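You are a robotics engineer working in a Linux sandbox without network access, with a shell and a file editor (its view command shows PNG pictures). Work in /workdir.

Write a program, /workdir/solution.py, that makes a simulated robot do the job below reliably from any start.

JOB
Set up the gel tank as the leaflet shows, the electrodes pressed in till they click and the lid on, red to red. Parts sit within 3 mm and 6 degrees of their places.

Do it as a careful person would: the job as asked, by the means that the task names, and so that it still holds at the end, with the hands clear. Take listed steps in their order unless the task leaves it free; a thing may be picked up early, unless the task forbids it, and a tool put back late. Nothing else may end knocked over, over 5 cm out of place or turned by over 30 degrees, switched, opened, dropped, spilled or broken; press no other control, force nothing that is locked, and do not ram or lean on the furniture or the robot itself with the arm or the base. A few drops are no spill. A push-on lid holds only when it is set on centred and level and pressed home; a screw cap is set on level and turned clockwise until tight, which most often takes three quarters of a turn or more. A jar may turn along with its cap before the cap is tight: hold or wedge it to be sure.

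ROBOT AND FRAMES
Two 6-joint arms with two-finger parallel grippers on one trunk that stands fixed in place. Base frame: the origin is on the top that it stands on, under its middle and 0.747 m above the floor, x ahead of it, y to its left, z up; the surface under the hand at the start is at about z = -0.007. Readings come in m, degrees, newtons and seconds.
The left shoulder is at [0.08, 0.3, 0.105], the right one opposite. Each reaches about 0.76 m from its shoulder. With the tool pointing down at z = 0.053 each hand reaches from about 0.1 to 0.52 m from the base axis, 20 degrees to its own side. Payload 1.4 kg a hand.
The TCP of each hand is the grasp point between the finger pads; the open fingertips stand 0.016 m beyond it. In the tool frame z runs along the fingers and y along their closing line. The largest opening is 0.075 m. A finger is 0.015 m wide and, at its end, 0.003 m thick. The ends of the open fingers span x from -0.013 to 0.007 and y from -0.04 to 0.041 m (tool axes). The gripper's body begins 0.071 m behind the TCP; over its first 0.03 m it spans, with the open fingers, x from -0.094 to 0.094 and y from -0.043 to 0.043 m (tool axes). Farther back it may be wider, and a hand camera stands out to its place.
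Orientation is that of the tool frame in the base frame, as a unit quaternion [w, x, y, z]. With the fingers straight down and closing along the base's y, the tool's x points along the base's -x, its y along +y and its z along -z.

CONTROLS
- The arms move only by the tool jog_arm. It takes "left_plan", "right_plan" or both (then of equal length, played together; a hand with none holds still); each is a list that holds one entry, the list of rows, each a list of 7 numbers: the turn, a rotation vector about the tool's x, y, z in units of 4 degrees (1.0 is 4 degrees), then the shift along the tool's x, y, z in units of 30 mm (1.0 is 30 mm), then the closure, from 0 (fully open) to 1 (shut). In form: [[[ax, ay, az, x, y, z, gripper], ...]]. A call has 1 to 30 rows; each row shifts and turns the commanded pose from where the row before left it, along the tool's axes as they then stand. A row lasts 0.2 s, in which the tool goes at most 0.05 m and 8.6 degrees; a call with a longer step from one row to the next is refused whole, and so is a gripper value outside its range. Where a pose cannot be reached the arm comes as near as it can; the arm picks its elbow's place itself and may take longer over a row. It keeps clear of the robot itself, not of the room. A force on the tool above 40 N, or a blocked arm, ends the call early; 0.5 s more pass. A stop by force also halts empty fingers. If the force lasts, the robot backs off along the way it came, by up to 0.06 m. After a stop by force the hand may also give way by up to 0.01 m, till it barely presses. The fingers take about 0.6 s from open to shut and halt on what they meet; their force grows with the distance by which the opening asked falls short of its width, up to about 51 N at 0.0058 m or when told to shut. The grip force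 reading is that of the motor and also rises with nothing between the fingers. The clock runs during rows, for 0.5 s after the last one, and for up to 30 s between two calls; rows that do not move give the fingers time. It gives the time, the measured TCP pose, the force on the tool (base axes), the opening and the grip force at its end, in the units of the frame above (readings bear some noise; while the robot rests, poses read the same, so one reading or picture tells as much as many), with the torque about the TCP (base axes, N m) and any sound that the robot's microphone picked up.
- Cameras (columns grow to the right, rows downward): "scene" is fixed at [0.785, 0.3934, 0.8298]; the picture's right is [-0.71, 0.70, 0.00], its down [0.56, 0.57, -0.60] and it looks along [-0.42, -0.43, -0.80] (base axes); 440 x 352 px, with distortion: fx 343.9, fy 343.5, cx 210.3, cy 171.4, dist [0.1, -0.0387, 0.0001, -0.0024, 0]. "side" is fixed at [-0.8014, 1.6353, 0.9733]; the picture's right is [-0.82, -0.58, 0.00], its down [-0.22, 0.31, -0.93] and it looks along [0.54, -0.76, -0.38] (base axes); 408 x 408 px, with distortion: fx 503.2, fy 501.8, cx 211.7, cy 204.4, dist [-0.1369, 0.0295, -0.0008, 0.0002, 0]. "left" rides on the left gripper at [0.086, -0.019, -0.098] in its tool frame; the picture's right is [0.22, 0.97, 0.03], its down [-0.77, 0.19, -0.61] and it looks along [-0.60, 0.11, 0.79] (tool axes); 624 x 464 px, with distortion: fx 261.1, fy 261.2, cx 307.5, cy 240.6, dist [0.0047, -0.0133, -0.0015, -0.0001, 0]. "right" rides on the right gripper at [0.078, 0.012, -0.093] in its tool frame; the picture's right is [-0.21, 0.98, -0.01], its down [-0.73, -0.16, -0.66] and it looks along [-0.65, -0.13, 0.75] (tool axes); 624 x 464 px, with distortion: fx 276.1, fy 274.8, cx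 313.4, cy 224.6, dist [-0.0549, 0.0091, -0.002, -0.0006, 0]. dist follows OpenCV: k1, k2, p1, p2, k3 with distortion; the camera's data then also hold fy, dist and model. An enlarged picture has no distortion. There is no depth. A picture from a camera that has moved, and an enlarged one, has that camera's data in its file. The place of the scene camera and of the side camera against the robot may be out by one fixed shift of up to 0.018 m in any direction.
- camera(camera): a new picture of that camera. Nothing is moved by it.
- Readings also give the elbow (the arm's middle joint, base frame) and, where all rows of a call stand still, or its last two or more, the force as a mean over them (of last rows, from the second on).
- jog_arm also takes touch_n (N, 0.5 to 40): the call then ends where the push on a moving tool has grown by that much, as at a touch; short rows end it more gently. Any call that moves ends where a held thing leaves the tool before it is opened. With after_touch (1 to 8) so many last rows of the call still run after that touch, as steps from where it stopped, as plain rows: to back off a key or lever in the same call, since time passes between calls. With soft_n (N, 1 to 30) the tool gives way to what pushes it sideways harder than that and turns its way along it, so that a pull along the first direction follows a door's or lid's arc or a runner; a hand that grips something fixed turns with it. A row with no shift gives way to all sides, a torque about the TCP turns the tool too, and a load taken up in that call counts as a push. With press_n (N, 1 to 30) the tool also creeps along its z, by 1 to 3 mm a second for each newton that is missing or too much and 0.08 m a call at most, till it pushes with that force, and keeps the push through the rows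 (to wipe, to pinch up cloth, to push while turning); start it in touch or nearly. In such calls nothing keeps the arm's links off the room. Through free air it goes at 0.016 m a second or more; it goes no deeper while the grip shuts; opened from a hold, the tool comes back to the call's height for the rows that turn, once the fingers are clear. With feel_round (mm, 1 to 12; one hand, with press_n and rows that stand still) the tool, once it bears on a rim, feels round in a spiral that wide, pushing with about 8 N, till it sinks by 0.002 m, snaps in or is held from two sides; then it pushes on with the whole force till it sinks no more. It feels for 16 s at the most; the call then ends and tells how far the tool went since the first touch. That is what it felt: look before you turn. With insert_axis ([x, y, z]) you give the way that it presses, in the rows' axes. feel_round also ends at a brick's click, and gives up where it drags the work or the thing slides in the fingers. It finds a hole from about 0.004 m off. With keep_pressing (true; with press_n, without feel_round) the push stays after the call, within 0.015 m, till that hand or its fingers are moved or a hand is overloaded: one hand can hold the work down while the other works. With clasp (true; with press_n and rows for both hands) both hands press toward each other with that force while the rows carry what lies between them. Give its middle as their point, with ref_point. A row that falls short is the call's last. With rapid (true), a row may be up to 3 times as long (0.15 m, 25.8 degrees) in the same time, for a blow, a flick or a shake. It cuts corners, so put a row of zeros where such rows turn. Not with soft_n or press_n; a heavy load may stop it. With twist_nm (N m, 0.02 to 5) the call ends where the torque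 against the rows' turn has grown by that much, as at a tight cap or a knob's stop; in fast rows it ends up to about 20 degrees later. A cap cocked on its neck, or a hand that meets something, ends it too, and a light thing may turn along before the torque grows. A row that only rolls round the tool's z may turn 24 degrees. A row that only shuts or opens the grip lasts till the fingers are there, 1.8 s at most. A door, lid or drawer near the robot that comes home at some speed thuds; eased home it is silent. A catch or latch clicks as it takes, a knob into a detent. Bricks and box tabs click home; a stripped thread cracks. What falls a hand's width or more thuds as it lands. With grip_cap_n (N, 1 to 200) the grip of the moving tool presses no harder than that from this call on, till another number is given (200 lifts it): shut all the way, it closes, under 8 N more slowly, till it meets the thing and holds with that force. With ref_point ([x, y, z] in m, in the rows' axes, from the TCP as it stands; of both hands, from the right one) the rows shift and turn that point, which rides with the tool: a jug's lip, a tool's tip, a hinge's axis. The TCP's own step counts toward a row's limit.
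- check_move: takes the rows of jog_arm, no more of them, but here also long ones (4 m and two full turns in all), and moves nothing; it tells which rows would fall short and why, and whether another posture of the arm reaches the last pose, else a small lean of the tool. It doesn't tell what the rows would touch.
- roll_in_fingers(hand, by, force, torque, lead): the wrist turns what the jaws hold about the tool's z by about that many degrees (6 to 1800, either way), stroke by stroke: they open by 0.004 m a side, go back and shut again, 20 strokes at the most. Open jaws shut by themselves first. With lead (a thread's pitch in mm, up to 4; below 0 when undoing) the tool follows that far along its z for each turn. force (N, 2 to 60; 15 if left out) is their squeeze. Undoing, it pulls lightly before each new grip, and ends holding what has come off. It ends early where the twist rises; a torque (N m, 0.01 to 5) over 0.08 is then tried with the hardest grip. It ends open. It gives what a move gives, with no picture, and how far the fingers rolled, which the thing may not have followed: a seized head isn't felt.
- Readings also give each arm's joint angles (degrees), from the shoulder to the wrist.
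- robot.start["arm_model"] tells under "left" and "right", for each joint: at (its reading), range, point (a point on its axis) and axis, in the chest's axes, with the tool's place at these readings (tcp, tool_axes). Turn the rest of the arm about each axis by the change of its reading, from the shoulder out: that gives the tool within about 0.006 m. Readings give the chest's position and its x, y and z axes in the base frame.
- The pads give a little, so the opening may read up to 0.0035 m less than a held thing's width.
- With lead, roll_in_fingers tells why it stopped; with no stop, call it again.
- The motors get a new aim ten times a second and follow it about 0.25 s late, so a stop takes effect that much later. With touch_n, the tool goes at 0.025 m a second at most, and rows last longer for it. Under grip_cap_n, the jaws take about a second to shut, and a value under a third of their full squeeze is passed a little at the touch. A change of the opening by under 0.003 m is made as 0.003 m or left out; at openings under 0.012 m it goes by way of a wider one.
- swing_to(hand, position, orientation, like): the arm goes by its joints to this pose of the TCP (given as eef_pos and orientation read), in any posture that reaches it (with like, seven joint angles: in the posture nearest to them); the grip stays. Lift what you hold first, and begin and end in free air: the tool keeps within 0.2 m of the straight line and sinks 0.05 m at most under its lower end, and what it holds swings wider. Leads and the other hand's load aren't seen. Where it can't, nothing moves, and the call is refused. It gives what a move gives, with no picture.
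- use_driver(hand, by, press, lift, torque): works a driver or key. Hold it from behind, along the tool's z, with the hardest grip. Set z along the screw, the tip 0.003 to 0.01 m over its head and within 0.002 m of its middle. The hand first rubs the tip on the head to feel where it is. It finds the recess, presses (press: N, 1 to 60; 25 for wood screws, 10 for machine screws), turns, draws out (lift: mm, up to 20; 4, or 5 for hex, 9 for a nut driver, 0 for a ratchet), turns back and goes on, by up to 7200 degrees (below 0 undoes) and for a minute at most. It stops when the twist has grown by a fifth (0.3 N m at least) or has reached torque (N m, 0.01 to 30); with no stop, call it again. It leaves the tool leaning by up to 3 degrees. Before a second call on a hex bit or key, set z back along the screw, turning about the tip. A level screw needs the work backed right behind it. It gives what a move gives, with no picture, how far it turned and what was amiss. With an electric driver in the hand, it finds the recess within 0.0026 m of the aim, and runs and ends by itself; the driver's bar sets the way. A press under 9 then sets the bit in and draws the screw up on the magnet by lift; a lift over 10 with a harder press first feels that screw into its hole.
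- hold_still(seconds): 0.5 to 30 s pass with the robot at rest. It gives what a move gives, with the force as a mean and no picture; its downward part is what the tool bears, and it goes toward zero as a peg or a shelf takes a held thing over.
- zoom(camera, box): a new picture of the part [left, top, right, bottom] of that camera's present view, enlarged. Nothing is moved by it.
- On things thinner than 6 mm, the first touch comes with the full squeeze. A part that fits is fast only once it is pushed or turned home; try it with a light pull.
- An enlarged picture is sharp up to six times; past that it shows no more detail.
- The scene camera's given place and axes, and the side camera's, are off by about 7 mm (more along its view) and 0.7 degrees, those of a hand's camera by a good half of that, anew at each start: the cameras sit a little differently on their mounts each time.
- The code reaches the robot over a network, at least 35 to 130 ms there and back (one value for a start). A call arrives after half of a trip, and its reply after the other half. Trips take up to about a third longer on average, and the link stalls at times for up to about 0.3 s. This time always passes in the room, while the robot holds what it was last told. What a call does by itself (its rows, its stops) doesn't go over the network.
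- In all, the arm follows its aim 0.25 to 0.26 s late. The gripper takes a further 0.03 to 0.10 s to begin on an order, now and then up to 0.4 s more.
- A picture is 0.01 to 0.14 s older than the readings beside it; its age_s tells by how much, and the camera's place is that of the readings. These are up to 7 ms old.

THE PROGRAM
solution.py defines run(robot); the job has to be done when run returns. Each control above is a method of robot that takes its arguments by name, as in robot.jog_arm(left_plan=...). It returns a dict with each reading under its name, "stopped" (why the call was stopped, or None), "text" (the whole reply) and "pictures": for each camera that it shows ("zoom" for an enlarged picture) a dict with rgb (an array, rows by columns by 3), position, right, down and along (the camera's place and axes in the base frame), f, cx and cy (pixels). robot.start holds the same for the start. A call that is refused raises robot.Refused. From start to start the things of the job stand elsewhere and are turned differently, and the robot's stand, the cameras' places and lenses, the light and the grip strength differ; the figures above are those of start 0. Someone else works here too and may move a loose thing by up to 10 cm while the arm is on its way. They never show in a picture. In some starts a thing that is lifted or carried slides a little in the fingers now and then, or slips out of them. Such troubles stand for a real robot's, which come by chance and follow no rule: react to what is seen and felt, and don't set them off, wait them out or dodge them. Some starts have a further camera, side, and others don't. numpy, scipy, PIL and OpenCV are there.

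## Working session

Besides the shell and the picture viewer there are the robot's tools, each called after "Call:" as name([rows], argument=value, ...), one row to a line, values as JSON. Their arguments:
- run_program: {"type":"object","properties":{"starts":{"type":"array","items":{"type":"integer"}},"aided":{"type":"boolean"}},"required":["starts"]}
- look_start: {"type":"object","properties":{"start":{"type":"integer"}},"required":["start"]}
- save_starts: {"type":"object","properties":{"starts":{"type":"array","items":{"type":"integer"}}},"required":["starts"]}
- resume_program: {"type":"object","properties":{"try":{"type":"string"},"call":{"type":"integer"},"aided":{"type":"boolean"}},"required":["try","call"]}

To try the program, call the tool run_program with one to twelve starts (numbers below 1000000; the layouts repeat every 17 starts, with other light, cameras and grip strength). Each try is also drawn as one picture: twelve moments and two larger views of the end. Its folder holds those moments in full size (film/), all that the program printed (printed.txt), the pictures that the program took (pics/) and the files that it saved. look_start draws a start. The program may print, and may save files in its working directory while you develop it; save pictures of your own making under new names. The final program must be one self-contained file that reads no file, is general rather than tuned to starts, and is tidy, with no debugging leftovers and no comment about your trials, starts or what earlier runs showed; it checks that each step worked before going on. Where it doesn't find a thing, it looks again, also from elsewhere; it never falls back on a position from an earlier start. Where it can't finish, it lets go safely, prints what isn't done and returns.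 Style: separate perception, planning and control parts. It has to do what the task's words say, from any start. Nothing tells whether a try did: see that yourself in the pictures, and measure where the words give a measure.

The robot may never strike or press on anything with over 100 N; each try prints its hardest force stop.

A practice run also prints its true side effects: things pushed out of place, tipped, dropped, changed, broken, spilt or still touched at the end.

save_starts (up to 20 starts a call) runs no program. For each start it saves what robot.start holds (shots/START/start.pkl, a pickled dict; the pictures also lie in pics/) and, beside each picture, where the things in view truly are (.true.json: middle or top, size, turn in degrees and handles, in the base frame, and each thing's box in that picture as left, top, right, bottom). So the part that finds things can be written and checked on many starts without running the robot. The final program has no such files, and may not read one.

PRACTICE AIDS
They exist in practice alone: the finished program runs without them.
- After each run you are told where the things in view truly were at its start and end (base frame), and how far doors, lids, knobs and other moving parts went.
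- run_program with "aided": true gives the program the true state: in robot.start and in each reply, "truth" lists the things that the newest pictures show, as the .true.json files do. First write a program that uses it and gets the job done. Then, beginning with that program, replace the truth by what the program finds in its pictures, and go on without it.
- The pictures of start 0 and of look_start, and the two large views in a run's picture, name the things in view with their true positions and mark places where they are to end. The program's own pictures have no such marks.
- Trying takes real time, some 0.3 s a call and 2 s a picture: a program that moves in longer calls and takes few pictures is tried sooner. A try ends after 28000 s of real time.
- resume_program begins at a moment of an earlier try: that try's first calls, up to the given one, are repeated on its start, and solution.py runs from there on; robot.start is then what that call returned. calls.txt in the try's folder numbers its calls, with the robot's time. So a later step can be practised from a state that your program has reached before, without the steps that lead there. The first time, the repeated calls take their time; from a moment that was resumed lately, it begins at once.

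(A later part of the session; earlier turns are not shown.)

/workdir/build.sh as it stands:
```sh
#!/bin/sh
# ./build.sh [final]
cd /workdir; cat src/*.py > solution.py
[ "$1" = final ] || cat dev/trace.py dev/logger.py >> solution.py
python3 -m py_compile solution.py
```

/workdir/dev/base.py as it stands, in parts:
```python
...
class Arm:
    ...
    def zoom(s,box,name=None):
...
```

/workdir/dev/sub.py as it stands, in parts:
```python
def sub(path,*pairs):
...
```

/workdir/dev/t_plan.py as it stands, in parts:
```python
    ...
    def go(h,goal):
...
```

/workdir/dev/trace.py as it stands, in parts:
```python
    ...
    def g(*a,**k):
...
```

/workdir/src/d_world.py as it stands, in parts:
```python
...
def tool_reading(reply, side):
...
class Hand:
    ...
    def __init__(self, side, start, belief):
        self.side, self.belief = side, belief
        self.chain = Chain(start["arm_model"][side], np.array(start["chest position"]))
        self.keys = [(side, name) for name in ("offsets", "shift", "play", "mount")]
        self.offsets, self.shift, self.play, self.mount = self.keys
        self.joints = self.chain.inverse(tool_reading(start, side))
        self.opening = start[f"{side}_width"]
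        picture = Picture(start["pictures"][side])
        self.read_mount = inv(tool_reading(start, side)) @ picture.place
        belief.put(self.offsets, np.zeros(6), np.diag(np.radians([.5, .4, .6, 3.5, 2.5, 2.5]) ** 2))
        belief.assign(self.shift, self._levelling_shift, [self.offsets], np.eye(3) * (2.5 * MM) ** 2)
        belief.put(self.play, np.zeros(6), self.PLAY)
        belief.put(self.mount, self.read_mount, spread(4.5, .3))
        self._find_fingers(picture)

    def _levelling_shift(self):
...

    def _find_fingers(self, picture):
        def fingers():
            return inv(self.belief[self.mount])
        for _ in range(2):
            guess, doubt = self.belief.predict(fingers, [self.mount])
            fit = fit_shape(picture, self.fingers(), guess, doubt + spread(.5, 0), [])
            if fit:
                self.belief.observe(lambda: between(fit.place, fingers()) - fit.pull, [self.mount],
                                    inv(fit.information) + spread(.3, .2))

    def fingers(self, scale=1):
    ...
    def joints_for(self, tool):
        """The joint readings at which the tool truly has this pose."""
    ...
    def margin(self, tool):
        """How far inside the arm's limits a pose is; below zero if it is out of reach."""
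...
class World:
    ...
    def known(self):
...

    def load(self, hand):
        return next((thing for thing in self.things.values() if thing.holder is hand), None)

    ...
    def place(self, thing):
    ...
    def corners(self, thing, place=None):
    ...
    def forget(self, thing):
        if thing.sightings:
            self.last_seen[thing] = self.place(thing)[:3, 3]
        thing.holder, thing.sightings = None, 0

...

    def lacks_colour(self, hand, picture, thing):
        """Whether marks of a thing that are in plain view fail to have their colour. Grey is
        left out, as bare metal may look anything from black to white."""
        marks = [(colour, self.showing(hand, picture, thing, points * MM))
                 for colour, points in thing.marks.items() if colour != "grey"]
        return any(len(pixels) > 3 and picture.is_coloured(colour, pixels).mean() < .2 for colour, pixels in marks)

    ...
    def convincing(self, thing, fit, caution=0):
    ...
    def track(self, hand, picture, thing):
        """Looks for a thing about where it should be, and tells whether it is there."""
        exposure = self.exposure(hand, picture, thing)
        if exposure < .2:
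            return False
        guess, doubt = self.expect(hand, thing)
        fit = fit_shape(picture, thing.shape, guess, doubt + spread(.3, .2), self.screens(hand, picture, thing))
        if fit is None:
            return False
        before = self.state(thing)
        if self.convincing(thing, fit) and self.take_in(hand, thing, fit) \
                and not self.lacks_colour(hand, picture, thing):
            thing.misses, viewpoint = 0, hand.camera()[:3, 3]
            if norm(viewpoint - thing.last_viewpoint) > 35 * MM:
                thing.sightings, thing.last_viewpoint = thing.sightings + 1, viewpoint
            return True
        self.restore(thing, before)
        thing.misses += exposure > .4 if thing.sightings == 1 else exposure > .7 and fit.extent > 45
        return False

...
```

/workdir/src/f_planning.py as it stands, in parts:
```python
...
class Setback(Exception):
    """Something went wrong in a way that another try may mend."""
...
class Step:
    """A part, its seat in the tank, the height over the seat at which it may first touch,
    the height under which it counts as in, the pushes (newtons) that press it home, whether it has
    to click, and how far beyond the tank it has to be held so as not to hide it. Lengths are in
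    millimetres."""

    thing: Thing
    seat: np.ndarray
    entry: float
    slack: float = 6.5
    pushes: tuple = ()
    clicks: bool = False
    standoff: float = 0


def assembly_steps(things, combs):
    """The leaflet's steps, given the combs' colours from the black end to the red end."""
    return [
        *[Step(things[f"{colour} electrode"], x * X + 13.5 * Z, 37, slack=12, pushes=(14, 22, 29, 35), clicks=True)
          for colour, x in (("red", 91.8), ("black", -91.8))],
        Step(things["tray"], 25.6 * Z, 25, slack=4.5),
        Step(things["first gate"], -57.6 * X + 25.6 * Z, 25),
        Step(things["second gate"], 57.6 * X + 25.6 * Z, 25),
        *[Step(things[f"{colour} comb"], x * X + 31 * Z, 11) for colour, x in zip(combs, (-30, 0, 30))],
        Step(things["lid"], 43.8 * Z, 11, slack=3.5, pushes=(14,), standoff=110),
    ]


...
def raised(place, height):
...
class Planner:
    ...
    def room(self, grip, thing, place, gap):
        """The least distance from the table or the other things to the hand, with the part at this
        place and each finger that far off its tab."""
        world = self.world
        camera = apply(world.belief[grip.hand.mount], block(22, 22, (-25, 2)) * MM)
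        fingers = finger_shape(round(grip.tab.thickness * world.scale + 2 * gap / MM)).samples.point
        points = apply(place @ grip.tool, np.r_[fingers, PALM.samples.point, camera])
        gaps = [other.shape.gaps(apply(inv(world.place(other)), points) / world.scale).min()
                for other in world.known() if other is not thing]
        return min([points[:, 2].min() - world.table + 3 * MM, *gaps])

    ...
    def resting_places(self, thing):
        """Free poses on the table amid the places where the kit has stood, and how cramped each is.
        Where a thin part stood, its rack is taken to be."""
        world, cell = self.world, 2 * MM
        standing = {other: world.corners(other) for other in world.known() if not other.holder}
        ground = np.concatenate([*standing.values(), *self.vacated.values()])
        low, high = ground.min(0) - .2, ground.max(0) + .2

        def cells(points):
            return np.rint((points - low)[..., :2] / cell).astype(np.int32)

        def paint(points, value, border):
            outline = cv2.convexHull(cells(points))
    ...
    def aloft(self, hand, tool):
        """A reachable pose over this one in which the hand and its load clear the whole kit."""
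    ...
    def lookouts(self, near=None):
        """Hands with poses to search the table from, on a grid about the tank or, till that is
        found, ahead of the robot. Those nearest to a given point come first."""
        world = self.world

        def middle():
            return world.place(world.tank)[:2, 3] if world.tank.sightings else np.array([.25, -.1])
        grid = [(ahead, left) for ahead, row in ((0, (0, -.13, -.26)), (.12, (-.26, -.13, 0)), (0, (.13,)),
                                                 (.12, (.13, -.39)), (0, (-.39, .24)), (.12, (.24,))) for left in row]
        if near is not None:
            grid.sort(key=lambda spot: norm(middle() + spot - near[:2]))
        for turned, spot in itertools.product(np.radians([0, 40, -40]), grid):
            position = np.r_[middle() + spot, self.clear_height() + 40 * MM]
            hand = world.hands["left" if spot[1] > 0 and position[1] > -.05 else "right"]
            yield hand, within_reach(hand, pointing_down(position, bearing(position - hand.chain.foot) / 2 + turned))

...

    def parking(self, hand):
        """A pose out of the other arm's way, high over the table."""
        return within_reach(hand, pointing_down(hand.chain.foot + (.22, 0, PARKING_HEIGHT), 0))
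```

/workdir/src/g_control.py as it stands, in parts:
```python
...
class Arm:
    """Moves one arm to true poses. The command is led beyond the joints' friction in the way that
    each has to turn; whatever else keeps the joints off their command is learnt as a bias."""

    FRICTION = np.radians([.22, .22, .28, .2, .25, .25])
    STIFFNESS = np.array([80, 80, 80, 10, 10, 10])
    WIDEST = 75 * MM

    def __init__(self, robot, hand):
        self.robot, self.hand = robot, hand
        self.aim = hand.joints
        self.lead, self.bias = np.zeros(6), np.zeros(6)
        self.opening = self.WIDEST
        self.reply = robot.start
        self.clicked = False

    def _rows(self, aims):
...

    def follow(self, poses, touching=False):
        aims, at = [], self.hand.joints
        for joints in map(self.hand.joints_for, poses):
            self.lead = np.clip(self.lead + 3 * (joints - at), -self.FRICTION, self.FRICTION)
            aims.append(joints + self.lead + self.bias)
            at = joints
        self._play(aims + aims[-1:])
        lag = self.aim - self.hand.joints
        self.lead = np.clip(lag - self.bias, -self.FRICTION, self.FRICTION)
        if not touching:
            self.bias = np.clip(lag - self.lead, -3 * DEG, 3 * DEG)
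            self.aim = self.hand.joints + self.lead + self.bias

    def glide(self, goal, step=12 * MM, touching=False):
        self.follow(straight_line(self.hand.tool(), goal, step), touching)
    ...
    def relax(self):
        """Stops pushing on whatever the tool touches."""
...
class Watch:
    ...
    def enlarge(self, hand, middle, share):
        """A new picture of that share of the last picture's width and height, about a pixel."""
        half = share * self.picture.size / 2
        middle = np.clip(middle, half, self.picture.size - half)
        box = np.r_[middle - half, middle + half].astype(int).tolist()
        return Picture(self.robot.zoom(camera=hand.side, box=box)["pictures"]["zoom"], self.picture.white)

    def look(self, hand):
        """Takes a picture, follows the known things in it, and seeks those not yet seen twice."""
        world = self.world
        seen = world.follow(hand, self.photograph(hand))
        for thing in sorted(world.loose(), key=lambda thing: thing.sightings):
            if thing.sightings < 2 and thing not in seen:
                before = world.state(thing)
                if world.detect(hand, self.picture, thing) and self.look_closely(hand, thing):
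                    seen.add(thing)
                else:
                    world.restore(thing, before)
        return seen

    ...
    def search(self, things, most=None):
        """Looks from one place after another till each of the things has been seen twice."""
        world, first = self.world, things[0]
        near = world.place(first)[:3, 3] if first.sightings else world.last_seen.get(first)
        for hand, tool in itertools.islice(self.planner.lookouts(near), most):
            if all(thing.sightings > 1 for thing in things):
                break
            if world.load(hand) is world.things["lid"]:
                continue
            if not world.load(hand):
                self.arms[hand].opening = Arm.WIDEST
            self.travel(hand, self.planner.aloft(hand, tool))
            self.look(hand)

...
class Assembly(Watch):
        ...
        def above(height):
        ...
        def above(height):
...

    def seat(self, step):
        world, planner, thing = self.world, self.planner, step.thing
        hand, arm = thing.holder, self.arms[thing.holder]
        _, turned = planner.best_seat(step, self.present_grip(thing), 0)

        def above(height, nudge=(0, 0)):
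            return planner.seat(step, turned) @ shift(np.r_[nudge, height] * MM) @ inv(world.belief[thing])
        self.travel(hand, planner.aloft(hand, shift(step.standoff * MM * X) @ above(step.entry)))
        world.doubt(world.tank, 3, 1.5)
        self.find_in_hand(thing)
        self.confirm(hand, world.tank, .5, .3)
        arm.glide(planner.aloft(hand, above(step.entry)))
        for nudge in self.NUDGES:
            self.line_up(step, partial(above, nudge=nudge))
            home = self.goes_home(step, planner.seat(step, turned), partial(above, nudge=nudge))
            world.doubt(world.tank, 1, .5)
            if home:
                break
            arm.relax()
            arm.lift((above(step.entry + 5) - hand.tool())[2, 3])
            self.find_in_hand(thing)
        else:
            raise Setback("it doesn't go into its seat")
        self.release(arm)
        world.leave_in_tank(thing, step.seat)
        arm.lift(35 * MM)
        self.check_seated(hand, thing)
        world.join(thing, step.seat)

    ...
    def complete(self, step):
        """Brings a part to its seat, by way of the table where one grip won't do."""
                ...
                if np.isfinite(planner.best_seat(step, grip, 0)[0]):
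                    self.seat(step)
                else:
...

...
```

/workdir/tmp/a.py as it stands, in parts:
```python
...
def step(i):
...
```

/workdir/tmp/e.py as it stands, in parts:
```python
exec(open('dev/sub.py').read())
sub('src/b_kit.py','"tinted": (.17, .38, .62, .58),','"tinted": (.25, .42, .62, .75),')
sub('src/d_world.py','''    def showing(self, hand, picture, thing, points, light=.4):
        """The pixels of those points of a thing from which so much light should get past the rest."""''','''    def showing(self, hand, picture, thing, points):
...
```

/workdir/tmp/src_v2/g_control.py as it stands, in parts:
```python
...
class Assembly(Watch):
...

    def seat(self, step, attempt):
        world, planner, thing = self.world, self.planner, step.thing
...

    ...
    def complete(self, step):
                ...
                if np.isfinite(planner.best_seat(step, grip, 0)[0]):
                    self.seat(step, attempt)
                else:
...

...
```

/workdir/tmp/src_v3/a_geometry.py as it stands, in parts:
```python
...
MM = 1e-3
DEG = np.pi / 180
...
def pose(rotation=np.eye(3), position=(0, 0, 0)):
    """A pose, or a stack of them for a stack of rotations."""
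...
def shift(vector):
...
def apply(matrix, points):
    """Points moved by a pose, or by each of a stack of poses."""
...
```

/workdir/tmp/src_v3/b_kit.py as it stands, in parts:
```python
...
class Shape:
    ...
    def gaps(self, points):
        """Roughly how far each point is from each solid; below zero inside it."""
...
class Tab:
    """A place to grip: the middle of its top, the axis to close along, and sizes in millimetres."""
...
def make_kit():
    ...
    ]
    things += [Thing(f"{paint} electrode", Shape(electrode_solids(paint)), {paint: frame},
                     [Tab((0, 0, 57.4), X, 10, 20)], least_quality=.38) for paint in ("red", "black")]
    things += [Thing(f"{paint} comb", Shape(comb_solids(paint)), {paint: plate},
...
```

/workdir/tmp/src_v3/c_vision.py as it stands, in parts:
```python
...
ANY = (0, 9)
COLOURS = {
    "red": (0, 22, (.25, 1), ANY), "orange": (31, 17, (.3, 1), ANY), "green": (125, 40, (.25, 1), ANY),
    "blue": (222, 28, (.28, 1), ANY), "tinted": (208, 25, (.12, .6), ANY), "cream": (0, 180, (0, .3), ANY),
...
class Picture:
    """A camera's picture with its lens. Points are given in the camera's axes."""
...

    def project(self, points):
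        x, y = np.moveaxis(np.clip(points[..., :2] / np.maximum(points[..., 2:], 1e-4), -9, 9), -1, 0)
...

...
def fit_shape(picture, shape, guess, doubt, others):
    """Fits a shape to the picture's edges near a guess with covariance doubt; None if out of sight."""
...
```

```bash
cd /workdir && cp -r src tmp/src_v4 && python3 - <<'EOF'
exec(open('dev/sub.py').read())
sub('src/c_vision.py','"red": (0, 22, (.25, 1), ANY)','"red": (0, 22, (.2, 1), ANY)',
'''    def project(self, points):''','''    def white_in(self, enlarged, box):
        """The table's colour in an enlargement of a box, which has a colour cast of its own."""
        left, top, right, bottom = box
        own, other = (cv2.resize(rgb, (32, 24), interpolation=cv2.INTER_AREA).reshape(-1, 3) + 1.
                      for rgb in (self.rgb[top:bottom, left:right], np.ascontiguousarray(enlarged)))
        lit = (np.maximum(own, other).max(1) < 250) & (own.min(1) > 40)
        return self.white * (np.median(other[lit] / own[lit], axis=0) if lit.sum() > 20 else 1)

    def project(self, points):''')
sub('src/b_kit.py','Tab((0, 0, 57.4), X, 10, 20)','Tab((0, 0, 57.4), X, 10, 17)')
sub('src/d_world.py',
'''        picture = Picture(start["pictures"][side])
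        self.read_mount = inv(tool_reading(start, side)) @ picture.place
''','''        self.first_picture = Picture(start["pictures"][side])
        self.read_mount = inv(tool_reading(start, side)) @ self.first_picture.place
''',
'''        self._find_fingers(picture)
''','''        self._find_fingers()
''',
'''    def _find_fingers(self, picture):''','''    def _find_fingers(self):''',
'''fit = fit_shape(picture, self.fingers(), guess''','''fit = fit_shape(self.first_picture, self.fingers(), guess''',
'''        if thing.sightings:
            self.last_seen[thing] = self.place(thing)[:3, 3]
''','''        if thing.sightings > 1:
            self.last_seen[thing] = self.place(thing)
''',
'''    def load(self, hand):''','''    def whereabouts(self):
        """The poses of the loose things that have been seen; of the lost ones, where they were last."""
        lost = {thing: place for thing, place in self.last_seen.items() if not thing.seated}
        return {**lost, **{thing: self.place(thing) for thing in self.known()}}

    def load(self, hand):''',
'''    def lacks_colour(self''','''    def exposure_from(self, tool, hand, thing):
        """The share of a thing that would show with the hand in this pose."""
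        present, hand.joints = hand.joints, hand.joints_for(tool)
        share = self.exposure(hand, hand.first_picture, thing)
        hand.joints = present
        return share

    def lacks_colour(self''',
'''                and not self.lacks_colour(hand, picture, thing):''','''                and (self.convincing(thing, fit, .2) or not self.lacks_colour(hand, picture, thing)):''',
)
sub('src/f_planning.py',
'''    the height under which it counts as in, the pushes (newtons) that press it home, whether it has
    to click, and how far beyond the tank it has to be held so as not to hide it. Lengths are in
    millimetres."""''','''    the height under which it counts as in, the pushes (newtons) that press it home, and whether it
    has to click. Lengths are in millimetres."""''',
'''    standoff: float = 0
''','',
', pushes=(14,), standoff=110)',', pushes=(14,))',
'x * X + 31 * Z, 11)','x * X + 32.5 * Z, 10)',
'''        gaps = [other.shape.gaps(apply(inv(world.place(other)), points) / world.scale).min()
                for other in world.known() if other is not thing]''','''        gaps = [other.shape.gaps(apply(inv(at), points) / world.scale).min()
                for other, at in world.whereabouts().items() if other is not thing]''',
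'''{other: world.corners(other) for other in world.known() if not other.holder}''','''{other: world.corners(other, at) for other, at in world.whereabouts().items() if not other.holder}''',
'''    def parking(self, hand):''','''    def over_tank(self, hand, tool, attempt):
        """A pose over this one, shifted nearer or farther as little as lets the tank show past the load.
        Later tries take the next best."""
        def merit(offset):
            exposure = self.world.exposure_from(poses[offset], hand, self.world.tank)
            return min(exposure, .45) - abs(offset) / 1000 - (hand.margin(poses[offset]) < DEG)
        poses = {offset: self.aloft(hand, shift(offset * MM * X) @ tool) for offset in (0, 40, -40, 75, -75, 110)}
        return poses[sorted(poses, key=merit, reverse=True)[attempt % 3]]

    def parking(self, hand):''')
sub('src/g_control.py',
'''        return Picture(self.robot.zoom(camera=hand.side, box=box)["pictures"]["zoom"], self.picture.white)''',
'''        data = self.robot.zoom(camera=hand.side, box=box)["pictures"]["zoom"]
        return Picture(data, self.picture.white_in(data["rgb"], box))''',
'''        world, first = self.world, things[0]
        near = world.place(first)[:3, 3] if first.sightings else world.last_seen.get(first)
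        for hand, tool in itertools.islice(self.planner.lookouts(near), most):''',
'''        world = self.world
        for hand, tool in itertools.islice(self.planner.lookouts(world.whereabouts().get(things[0])), most):''',
'''        if not touching:
            self.bias =''','''        if not touching:
            if self.force() > self.BUMP and norm((poses[-1] - self.hand.tool())[:3, 3]) > 3 * MM:
                self.relax()
                raise Setback("the hand met something")
            self.bias =''',
'''    WIDEST = 75 * MM
''','''    WIDEST = 75 * MM
    BUMP = 14
''',
'''    def follow(self, poses, touching=False):
''','''    def force(self):
        return norm(self.reply[f"{self.hand.side}_wrist_force"])

    def follow(self, poses, touching=False):
''',
'''    def seat(self, step):''','''    def seat(self, step, attempt):''',
'''planner.aloft(hand, shift(step.standoff * MM * X) @ above(step.entry)))''','''planner.over_tank(hand, above(step.entry), attempt))''',
'''self.seat(step)''','''self.seat(step, attempt)''')
sub('src/f_planning.py','norm(middle() + spot - near[:2])','norm(middle() + spot - near[:2, 3])','nearest to a given point come','nearest to a given pose come')
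EOF
./build.sh; cat dev/t_plan.py; grep -h "Trouble" runs/01[2-9]*/printed.txt | sed 's/stopped in row.*//' | sort | uniq -c | sort -rn | head -20
python3 - <<'EOF'
import glob,re,numpy as np
rows=[]
for f in glob.glob('/workdir/runs/01[2-9]*/trace.txt'):
    for l in open(f):
        m=re.search(r'move .*err \[(.*?)\] f \[(.*?)\]',l)
        if m and 'touching' not in l:
            e=np.array(m[1].split(),float); F=np.array(m[2].split(','),float); rows.append((np.linalg.norm(F),np.linalg.norm(e[:3]),f[14:-10],l.split()[0]))
rows.sort(reverse=True); print(len(rows)); print([(round(a,1),round(b,1),c,d) for a,b,c,d in rows if c not in('012_start26','012_start29')][:30])
EOF
```

```text
exec(open('dev/off.py').read())
from layouts import layouts
rng=np.random.default_rng(int(sys.argv[1]) if len(sys.argv)>1 else 0)
def make(s,T):
    st=pickle.load(open(f'shots/{s}/start.pkl','rb')); W=World(st); B=W.belief
    for h in W.hands.values():
        B.put(h.offsets,rng.normal(0,1,6)*np.radians([.4,.4,.4,3,2.5,2.5]),np.eye(6)*(.3*DEG)**2); B.assign(h.shift,h._levelling_shift,[h.offsets],np.eye(3)*1e-6)
    tk=T['gel tank'][0]; B.put('scale',[tk['size'][0]/.232],np.eye(1)*1e-6); B.put('table',[tk['foot_top_z'][0]],np.eye(1)*1e-6)
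    for n,ts in T.items():
        if n in NAMES:
            for t,w in zip(ts,('first ','second ')):
                th=W.things[w+'gate' if 'gate' in n else NAMES[n]]; th.sightings=3
                B.put(th,shift([*t['centre'][:2],t['centre'][2]-th.shape.high[2]*W.scale/2])@turn(t['yaw']*DEG*Z),spread(1,1))
    return W
if __name__=='__main__':
  for s,T in sorted(layouts().items()):
    if 'gel tank' not in T: continue
    W=make(s,T); P=Planner(W); B=W.belief; out=[]; t0=time.process_time()
    lf=T['gel tank leaflet'][0]; F=inv(shift([*lf['centre'][:2],lf['foot_top_z'][0]])@turn(lf['yaw']*DEG*Z)); near=[1]
    def go(h,goal):
        for tool in P.way(h,goal):
            l=W.load(h); pts=apply(F@tool,np.concatenate([h.fingers().corners,PALM.corners]+([W.corners(l,B[l])] if l else [])))
            near[0]=min(near[0],np.maximum(abs(pts[:,0])-.21,(-.0965+.5*pts[:,2]-pts[:,1])*.89).min())
        h.joints=h.joints_for(goal)
    for step in assembly_steps(W.things,list(TEETH)):
        th=step.thing
        if not th.sightings: continue
        o=th.name[:3]+':'
        try:
          for leg in range(4):
            g=P.next_grip(step); h=g.hand; h.opening=g.opening
            o+=f"{h.side[0]}{np.degrees(np.arcsin(g.tool[2,0])):.0f}"+(f"/{g.tab.thickness}" if th.name=='lid' else '')
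            lee=P.fit_opening(g,th)
            if lee<3.9*MM: o+=f'(lee{lee*1e3:.1f})'
            go(h,P.beside(h,W.place(th)@g.tool,0)); go(h,W.place(th)@g.tool); P.vacated.setdefault(th,W.corners(th)); W.hand_over(th,h,spread(1,1))
            c,turned=P.best_seat(step,g,0)
            if np.isfinite(c): go(h,P.seat(step,turned)@g.tool); W.leave_in_tank(th,step.seat); W.join(th,step.seat); break
            pl=P.stopover(step,g); go(h,pl@g.tool); W.hand_over(th,None,spread(1,1)); r=inv(W.place(W.tank))@pl
            o+=f"->({r[0,3]*1e3:.0f},{r[1,3]*1e3:.0f},{bearing(r[:3,0])/DEG:.0f})"
        except Setback as e: o+='FAIL '+str(e)[:10]
        out.append(o)
    print(s,' '.join(out),'leaf %.0f'%(near[0]*1e3),'%.0fs'%(time.process_time()-t0),flush=True)
     17 Trouble with the lid: it doesn't go into its seat.
      9 Trouble with the tray: the tank isn't where it was.
      8 Trouble with the first gate: no arm can take it to its seat from where it is.
      7 Trouble with the lid: the lid isn't where it was.
      2 Trouble with the first gate: the first gate isn't where it was.
      1 Trouble with the tray: the tray isn't where it was.
      1 Trouble with the lid: it can't be made out in the fingers.
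      1 Trouble with the first gate: it didn't stay in its seat.
4008
[(np.float64(36.0), np.float64(17.3), '019_start40', '223'), (np.float64(15.9), np.float64(22.4), '019_start40', '219'), (np.float64(12.8), np.float64(12.0), '019_start44', '219'), (np.float64(9.1), np.float64(6.2), '013_start36', '291'), (np.float64(8.8), np.float64(9.4), '019_start44', '351'), (np.float64(8.6), np.float64(7.8), '019_start44', '235'), (np.float64(8.2), np.float64(5.8), '019_start43', '65'), (np.float64(8.0), np.float64(3.7), '019_start49', '102'), (np.float64(8.0), np.float64(6.2), '013_start45', '90'), (np.float64(7.9), np.float64(6.5), '019_start42', '375'), (np.float64(7.8), np.float64(6.7), '019_start44', '277'), (np.float64(7.7), np.float64(5.5), '013_start36', '334'), (np.float64(7.7), np.float64(5.7), '013_start46', '307'), (np.float64(7.6), np.float64(5.3), '019_start43', '100'), (np.float64(7.5), np.float64(4.9), '019_start40', '112'), (np.float64(7.5), np.float64(5.4), '019_start48', '320'), (np.float64(7.4), np.float64(8.1), '019_start44', '314'), (np.float64(7.4), np.float64(7.4), '019_start49', '332'), (np.float64(7.3), np.float64(5.3), '012_start28', '72'), (np.float64(7.3), np.float64(5.2), '019_start43', '369'), (np.float64(7.3), np.float64(5.5), '013_start39', '340'), (np.float64(7.2), np.float64(4.9), '013_start39', '275'), (np.float64(7.1), np.float64(7.2), '019_start50', '335'), (np.float64(7.1), np.float64(4.3), '019_start48', '149'), (np.float64(7.1), np.float64(4.4), '013_start39', '113'), (np.float64(7.1), np.float64(1.2), '013_start45', '28'), (np.float64(7.1), np.float64(4.7), '019_start50', '77'), (np.float64(7.1), np.float64(5.4), '019_start50', '295'), (np.float64(7.0), np.float64(6.0), '013_start46', '66'), (np.float64(7.0), np.float64(5.6), '013_start46',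 '346')]
```

```bash
cd /workdir && export OMP_NUM_THREADS=1 && python3 - <<'EOF'
exec(open('dev/sub.py').read())
sub('src/g_control.py','[:3, 3]) > 3 * MM:\n                self.relax()','[:3, 3]) > 6 * MM:\n                self.relax()')
sub('dev/t_plan.py','''            if np.isfinite(c): go(h''','''            if np.isfinite(c):
                h.opening=g.tab.thickness*MM; a=raised(P.seat(step,turned),step.entry*MM)@g.tool; v=P.over_tank(h,a,0); go(h,v)
                o+=f"[{(v-a)[0,3]*1e3:.0f}:{W.exposure_from(v,h,W.tank):.2f}/{W.exposure_from(a,h,W.tank):.2f}]"
            if np.isfinite(c): go(h''')
EOF
./build.sh; python3 dev/t_plan.py 0
```

```text
0 red:r-18[0:0.61/0.70] bla:l0[0:0.91/0.85] tra:r-18[0:0.41/0.49] fir:r-6[0:0.97/0.95] sec:r-6[0:0.94/0.93] blu:r-6[0:0.99/0.96] gre:r-6[0:0.98/0.96] ora:r-6[0:0.98/0.97] lid:l-18/14[110:0.48/0.00] leaf 43 10s
1 red:r0[0:0.89/0.89] bla:r0[0:0.96/0.95] tra:r0[0:0.48/0.60] fir:r0[0:0.97/0.95] sec:r0[0:0.98/0.96] blu:r0[0:0.98/0.96] gre:r0[0:0.98/0.96] ora:r0[0:0.99/0.96] lid:r-12/14[110:0.55/0.01] leaf 54 10s
2 red:r0[0:0.85/0.78] bla:r0[0:0.96/0.93] tra:r0[0:0.43/0.51] fir:r-6[0:0.97/0.95] sec:r-6[0:0.95/0.93] blu:r0[0:0.98/0.94] gre:r-6[0:0.98/0.96] ora:r0[0:0.99/0.95] lid:r-6/14[110:0.52/0.00] leaf 36 9s
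3 red:r0[0:0.87/0.88] bla:r-6[0:0.95/0.93] tra:r-30[0:0.42/0.54] fir:r-6[0:0.97/0.95] sec:r-6[0:0.98/0.96] blu:r0[0:0.98/0.95] gre:r0[0:0.98/0.96] ora:r0[0:0.98/0.95] lid:l-6/14->(-220,131,-165)r12/14[75:0.55/0.00] leaf 4 11s
4 red:r-12[0:0.88/0.84] bla:l-12[0:0.82/0.87] tra:r0[0:0.51/0.68] fir:r-6[0:0.97/0.96] sec:r-6[0:0.98/0.97] blu:r0[0:0.98/0.96] gre:r0[0:0.98/0.96] ora:r0[0:0.99/0.97] lid:l-24/14->(-79,137,-165)r0/14[75:0.47/0.00] leaf 35 10s
5 red:r-6[0:0.72/0.76] bla:r-12[0:0.95/0.96] tra:r6[75:0.45/0.36] fir:r-12[0:0.97/0.96] sec:r-12[0:0.87/0.91] blu:r-6[0:0.98/0.96] gre:r-6[0:0.98/0.96] ora:r-6[0:0.97/0.97] lid:r-24/50->(11,120,180)r0/14[75:0.48/0.00] leaf 38 10s
6 red:r0[0:0.87/0.80] bla:r-6[0:0.94/0.90] tra:r-6[-75:0.52/0.45] fir:r-6[0:0.97/0.95] sec:r-6[0:0.98/0.94] blu:r0[0:0.97/0.95] gre:r0[0:0.97/0.96] ora:r0[0:0.97/0.95] lid:r-24/50->(36,121,180)r0/14[110:0.67/0.00] leaf 43 11s
7 red:r-6[0:0.84/0.84] bla:l-6[0:0.92/0.72] tra:r0[0:0.56/0.56] fir:r-6[0:0.97/0.96] sec:r-6[0:0.96/0.96] blu:r0[0:0.98/0.96] gre:r0[0:0.98/0.96] ora:r0[0:0.99/0.97] lid:l-12/14->(-120,136,-165)r6/14[75:0.46/0.00] leaf 76 10s
8 red:r-6[0:0.89/0.88] bla:l-12[0:0.72/0.69] tra:r-6[0:0.44/0.57] fir:r-6[0:0.97/0.96] sec:r-12[0:0.97/0.97] blu:r-6[0:0.98/0.96] gre:r-6[0:0.98/0.96] ora:r-6[0:0.99/0.97] lid:r-30/50->(-6,118,180)r0/14[75:0.48/0.00] leaf 70 10s
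9 red:r0[0:0.89/0.82] bla:l6[0:0.96/0.92] tra:r0[0:0.51/0.65] fir:r-6[0:0.97/0.96] sec:r-6[0:0.98/0.95] blu:r0[0:0.99/0.96] gre:r0[0:0.98/0.96] ora:r0[0:0.99/0.97] lid:l-12/14->(-124,135,-165)r0/14[75:0.48/0.00] leaf 16 11s
10 red:r-6[0:0.78/0.81] bla:l6[0:0.96/0.94] tra:r0[0:0.66/0.59] fir:r-6[0:0.98/0.95] sec:r-6[0:0.95/0.96] blu:r0[0:0.98/0.95] gre:r-6[0:0.98/0.96] ora:r0[0:0.97/0.96] lid:l-12/14->(-128,129,-165)r0/14[75:0.46/0.00] leaf 12 10s
11 red:r0[0:0.92/0.75] bla:r0[0:0.96/0.93] tra:r0[0:0.51/0.55] fir:r0[0:0.97/0.95] sec:r0[0:0.97/0.89] blu:r0[0:0.98/0.96] gre:r0[0:0.99/0.95] ora:r0[0:0.99/0.96] lid:r0/14[110:0.60/0.00] leaf 61 10s
12 red:r0[0:0.88/0.88] bla:r0[0:0.96/0.95] tra:r0[0:0.51/0.64] fir:r-6[0:0.97/0.96] sec:r-6[0:0.98/0.97] blu:r0[0:0.98/0.96] gre:r0[0:0.98/0.96] ora:r0[0:0.99/0.96] lid:r-12/14[110:0.48/0.00] leaf 65 9s
13 red:r0[0:0.88/0.85] bla:r-12[0:0.95/0.92] tra:r-6[0:0.62/0.59] fir:r-6[0:0.97/0.95] sec:r-6[0:0.97/0.96] blu:r0[0:0.98/0.95] gre:r0[0:0.98/0.96] ora:r0[0:0.98/0.96] lid:r-24/50->(41,120,180)r0/14[75:0.42/0.00] leaf 51 11s
15 red:l18[0:0.91/0.85] bla:l0[0:0.88/0.89] tra:r0[0:0.66/0.61] fir:r-6[0:0.97/0.96] sec:r-6[0:0.96/0.96] blu:r-6[0:0.98/0.96] gre:r0[0:0.98/0.96] ora:r0[0:0.98/0.96] lid:l-12/14[110:0.51/0.00] leaf 60 9s
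16 red:r0[0:0.91/0.85] bla:r0[0:0.97/0.94] tra:r0[75:0.48/0.35] fir:r-6[0:0.97/0.95] sec:r-6[0:0.98/0.95] blu:r0[0:0.98/0.95] gre:r0[0:0.98/0.95] ora:r0[0:0.99/0.96] lid:r12/50[40:0.57/0.03] leaf 38 9s
```

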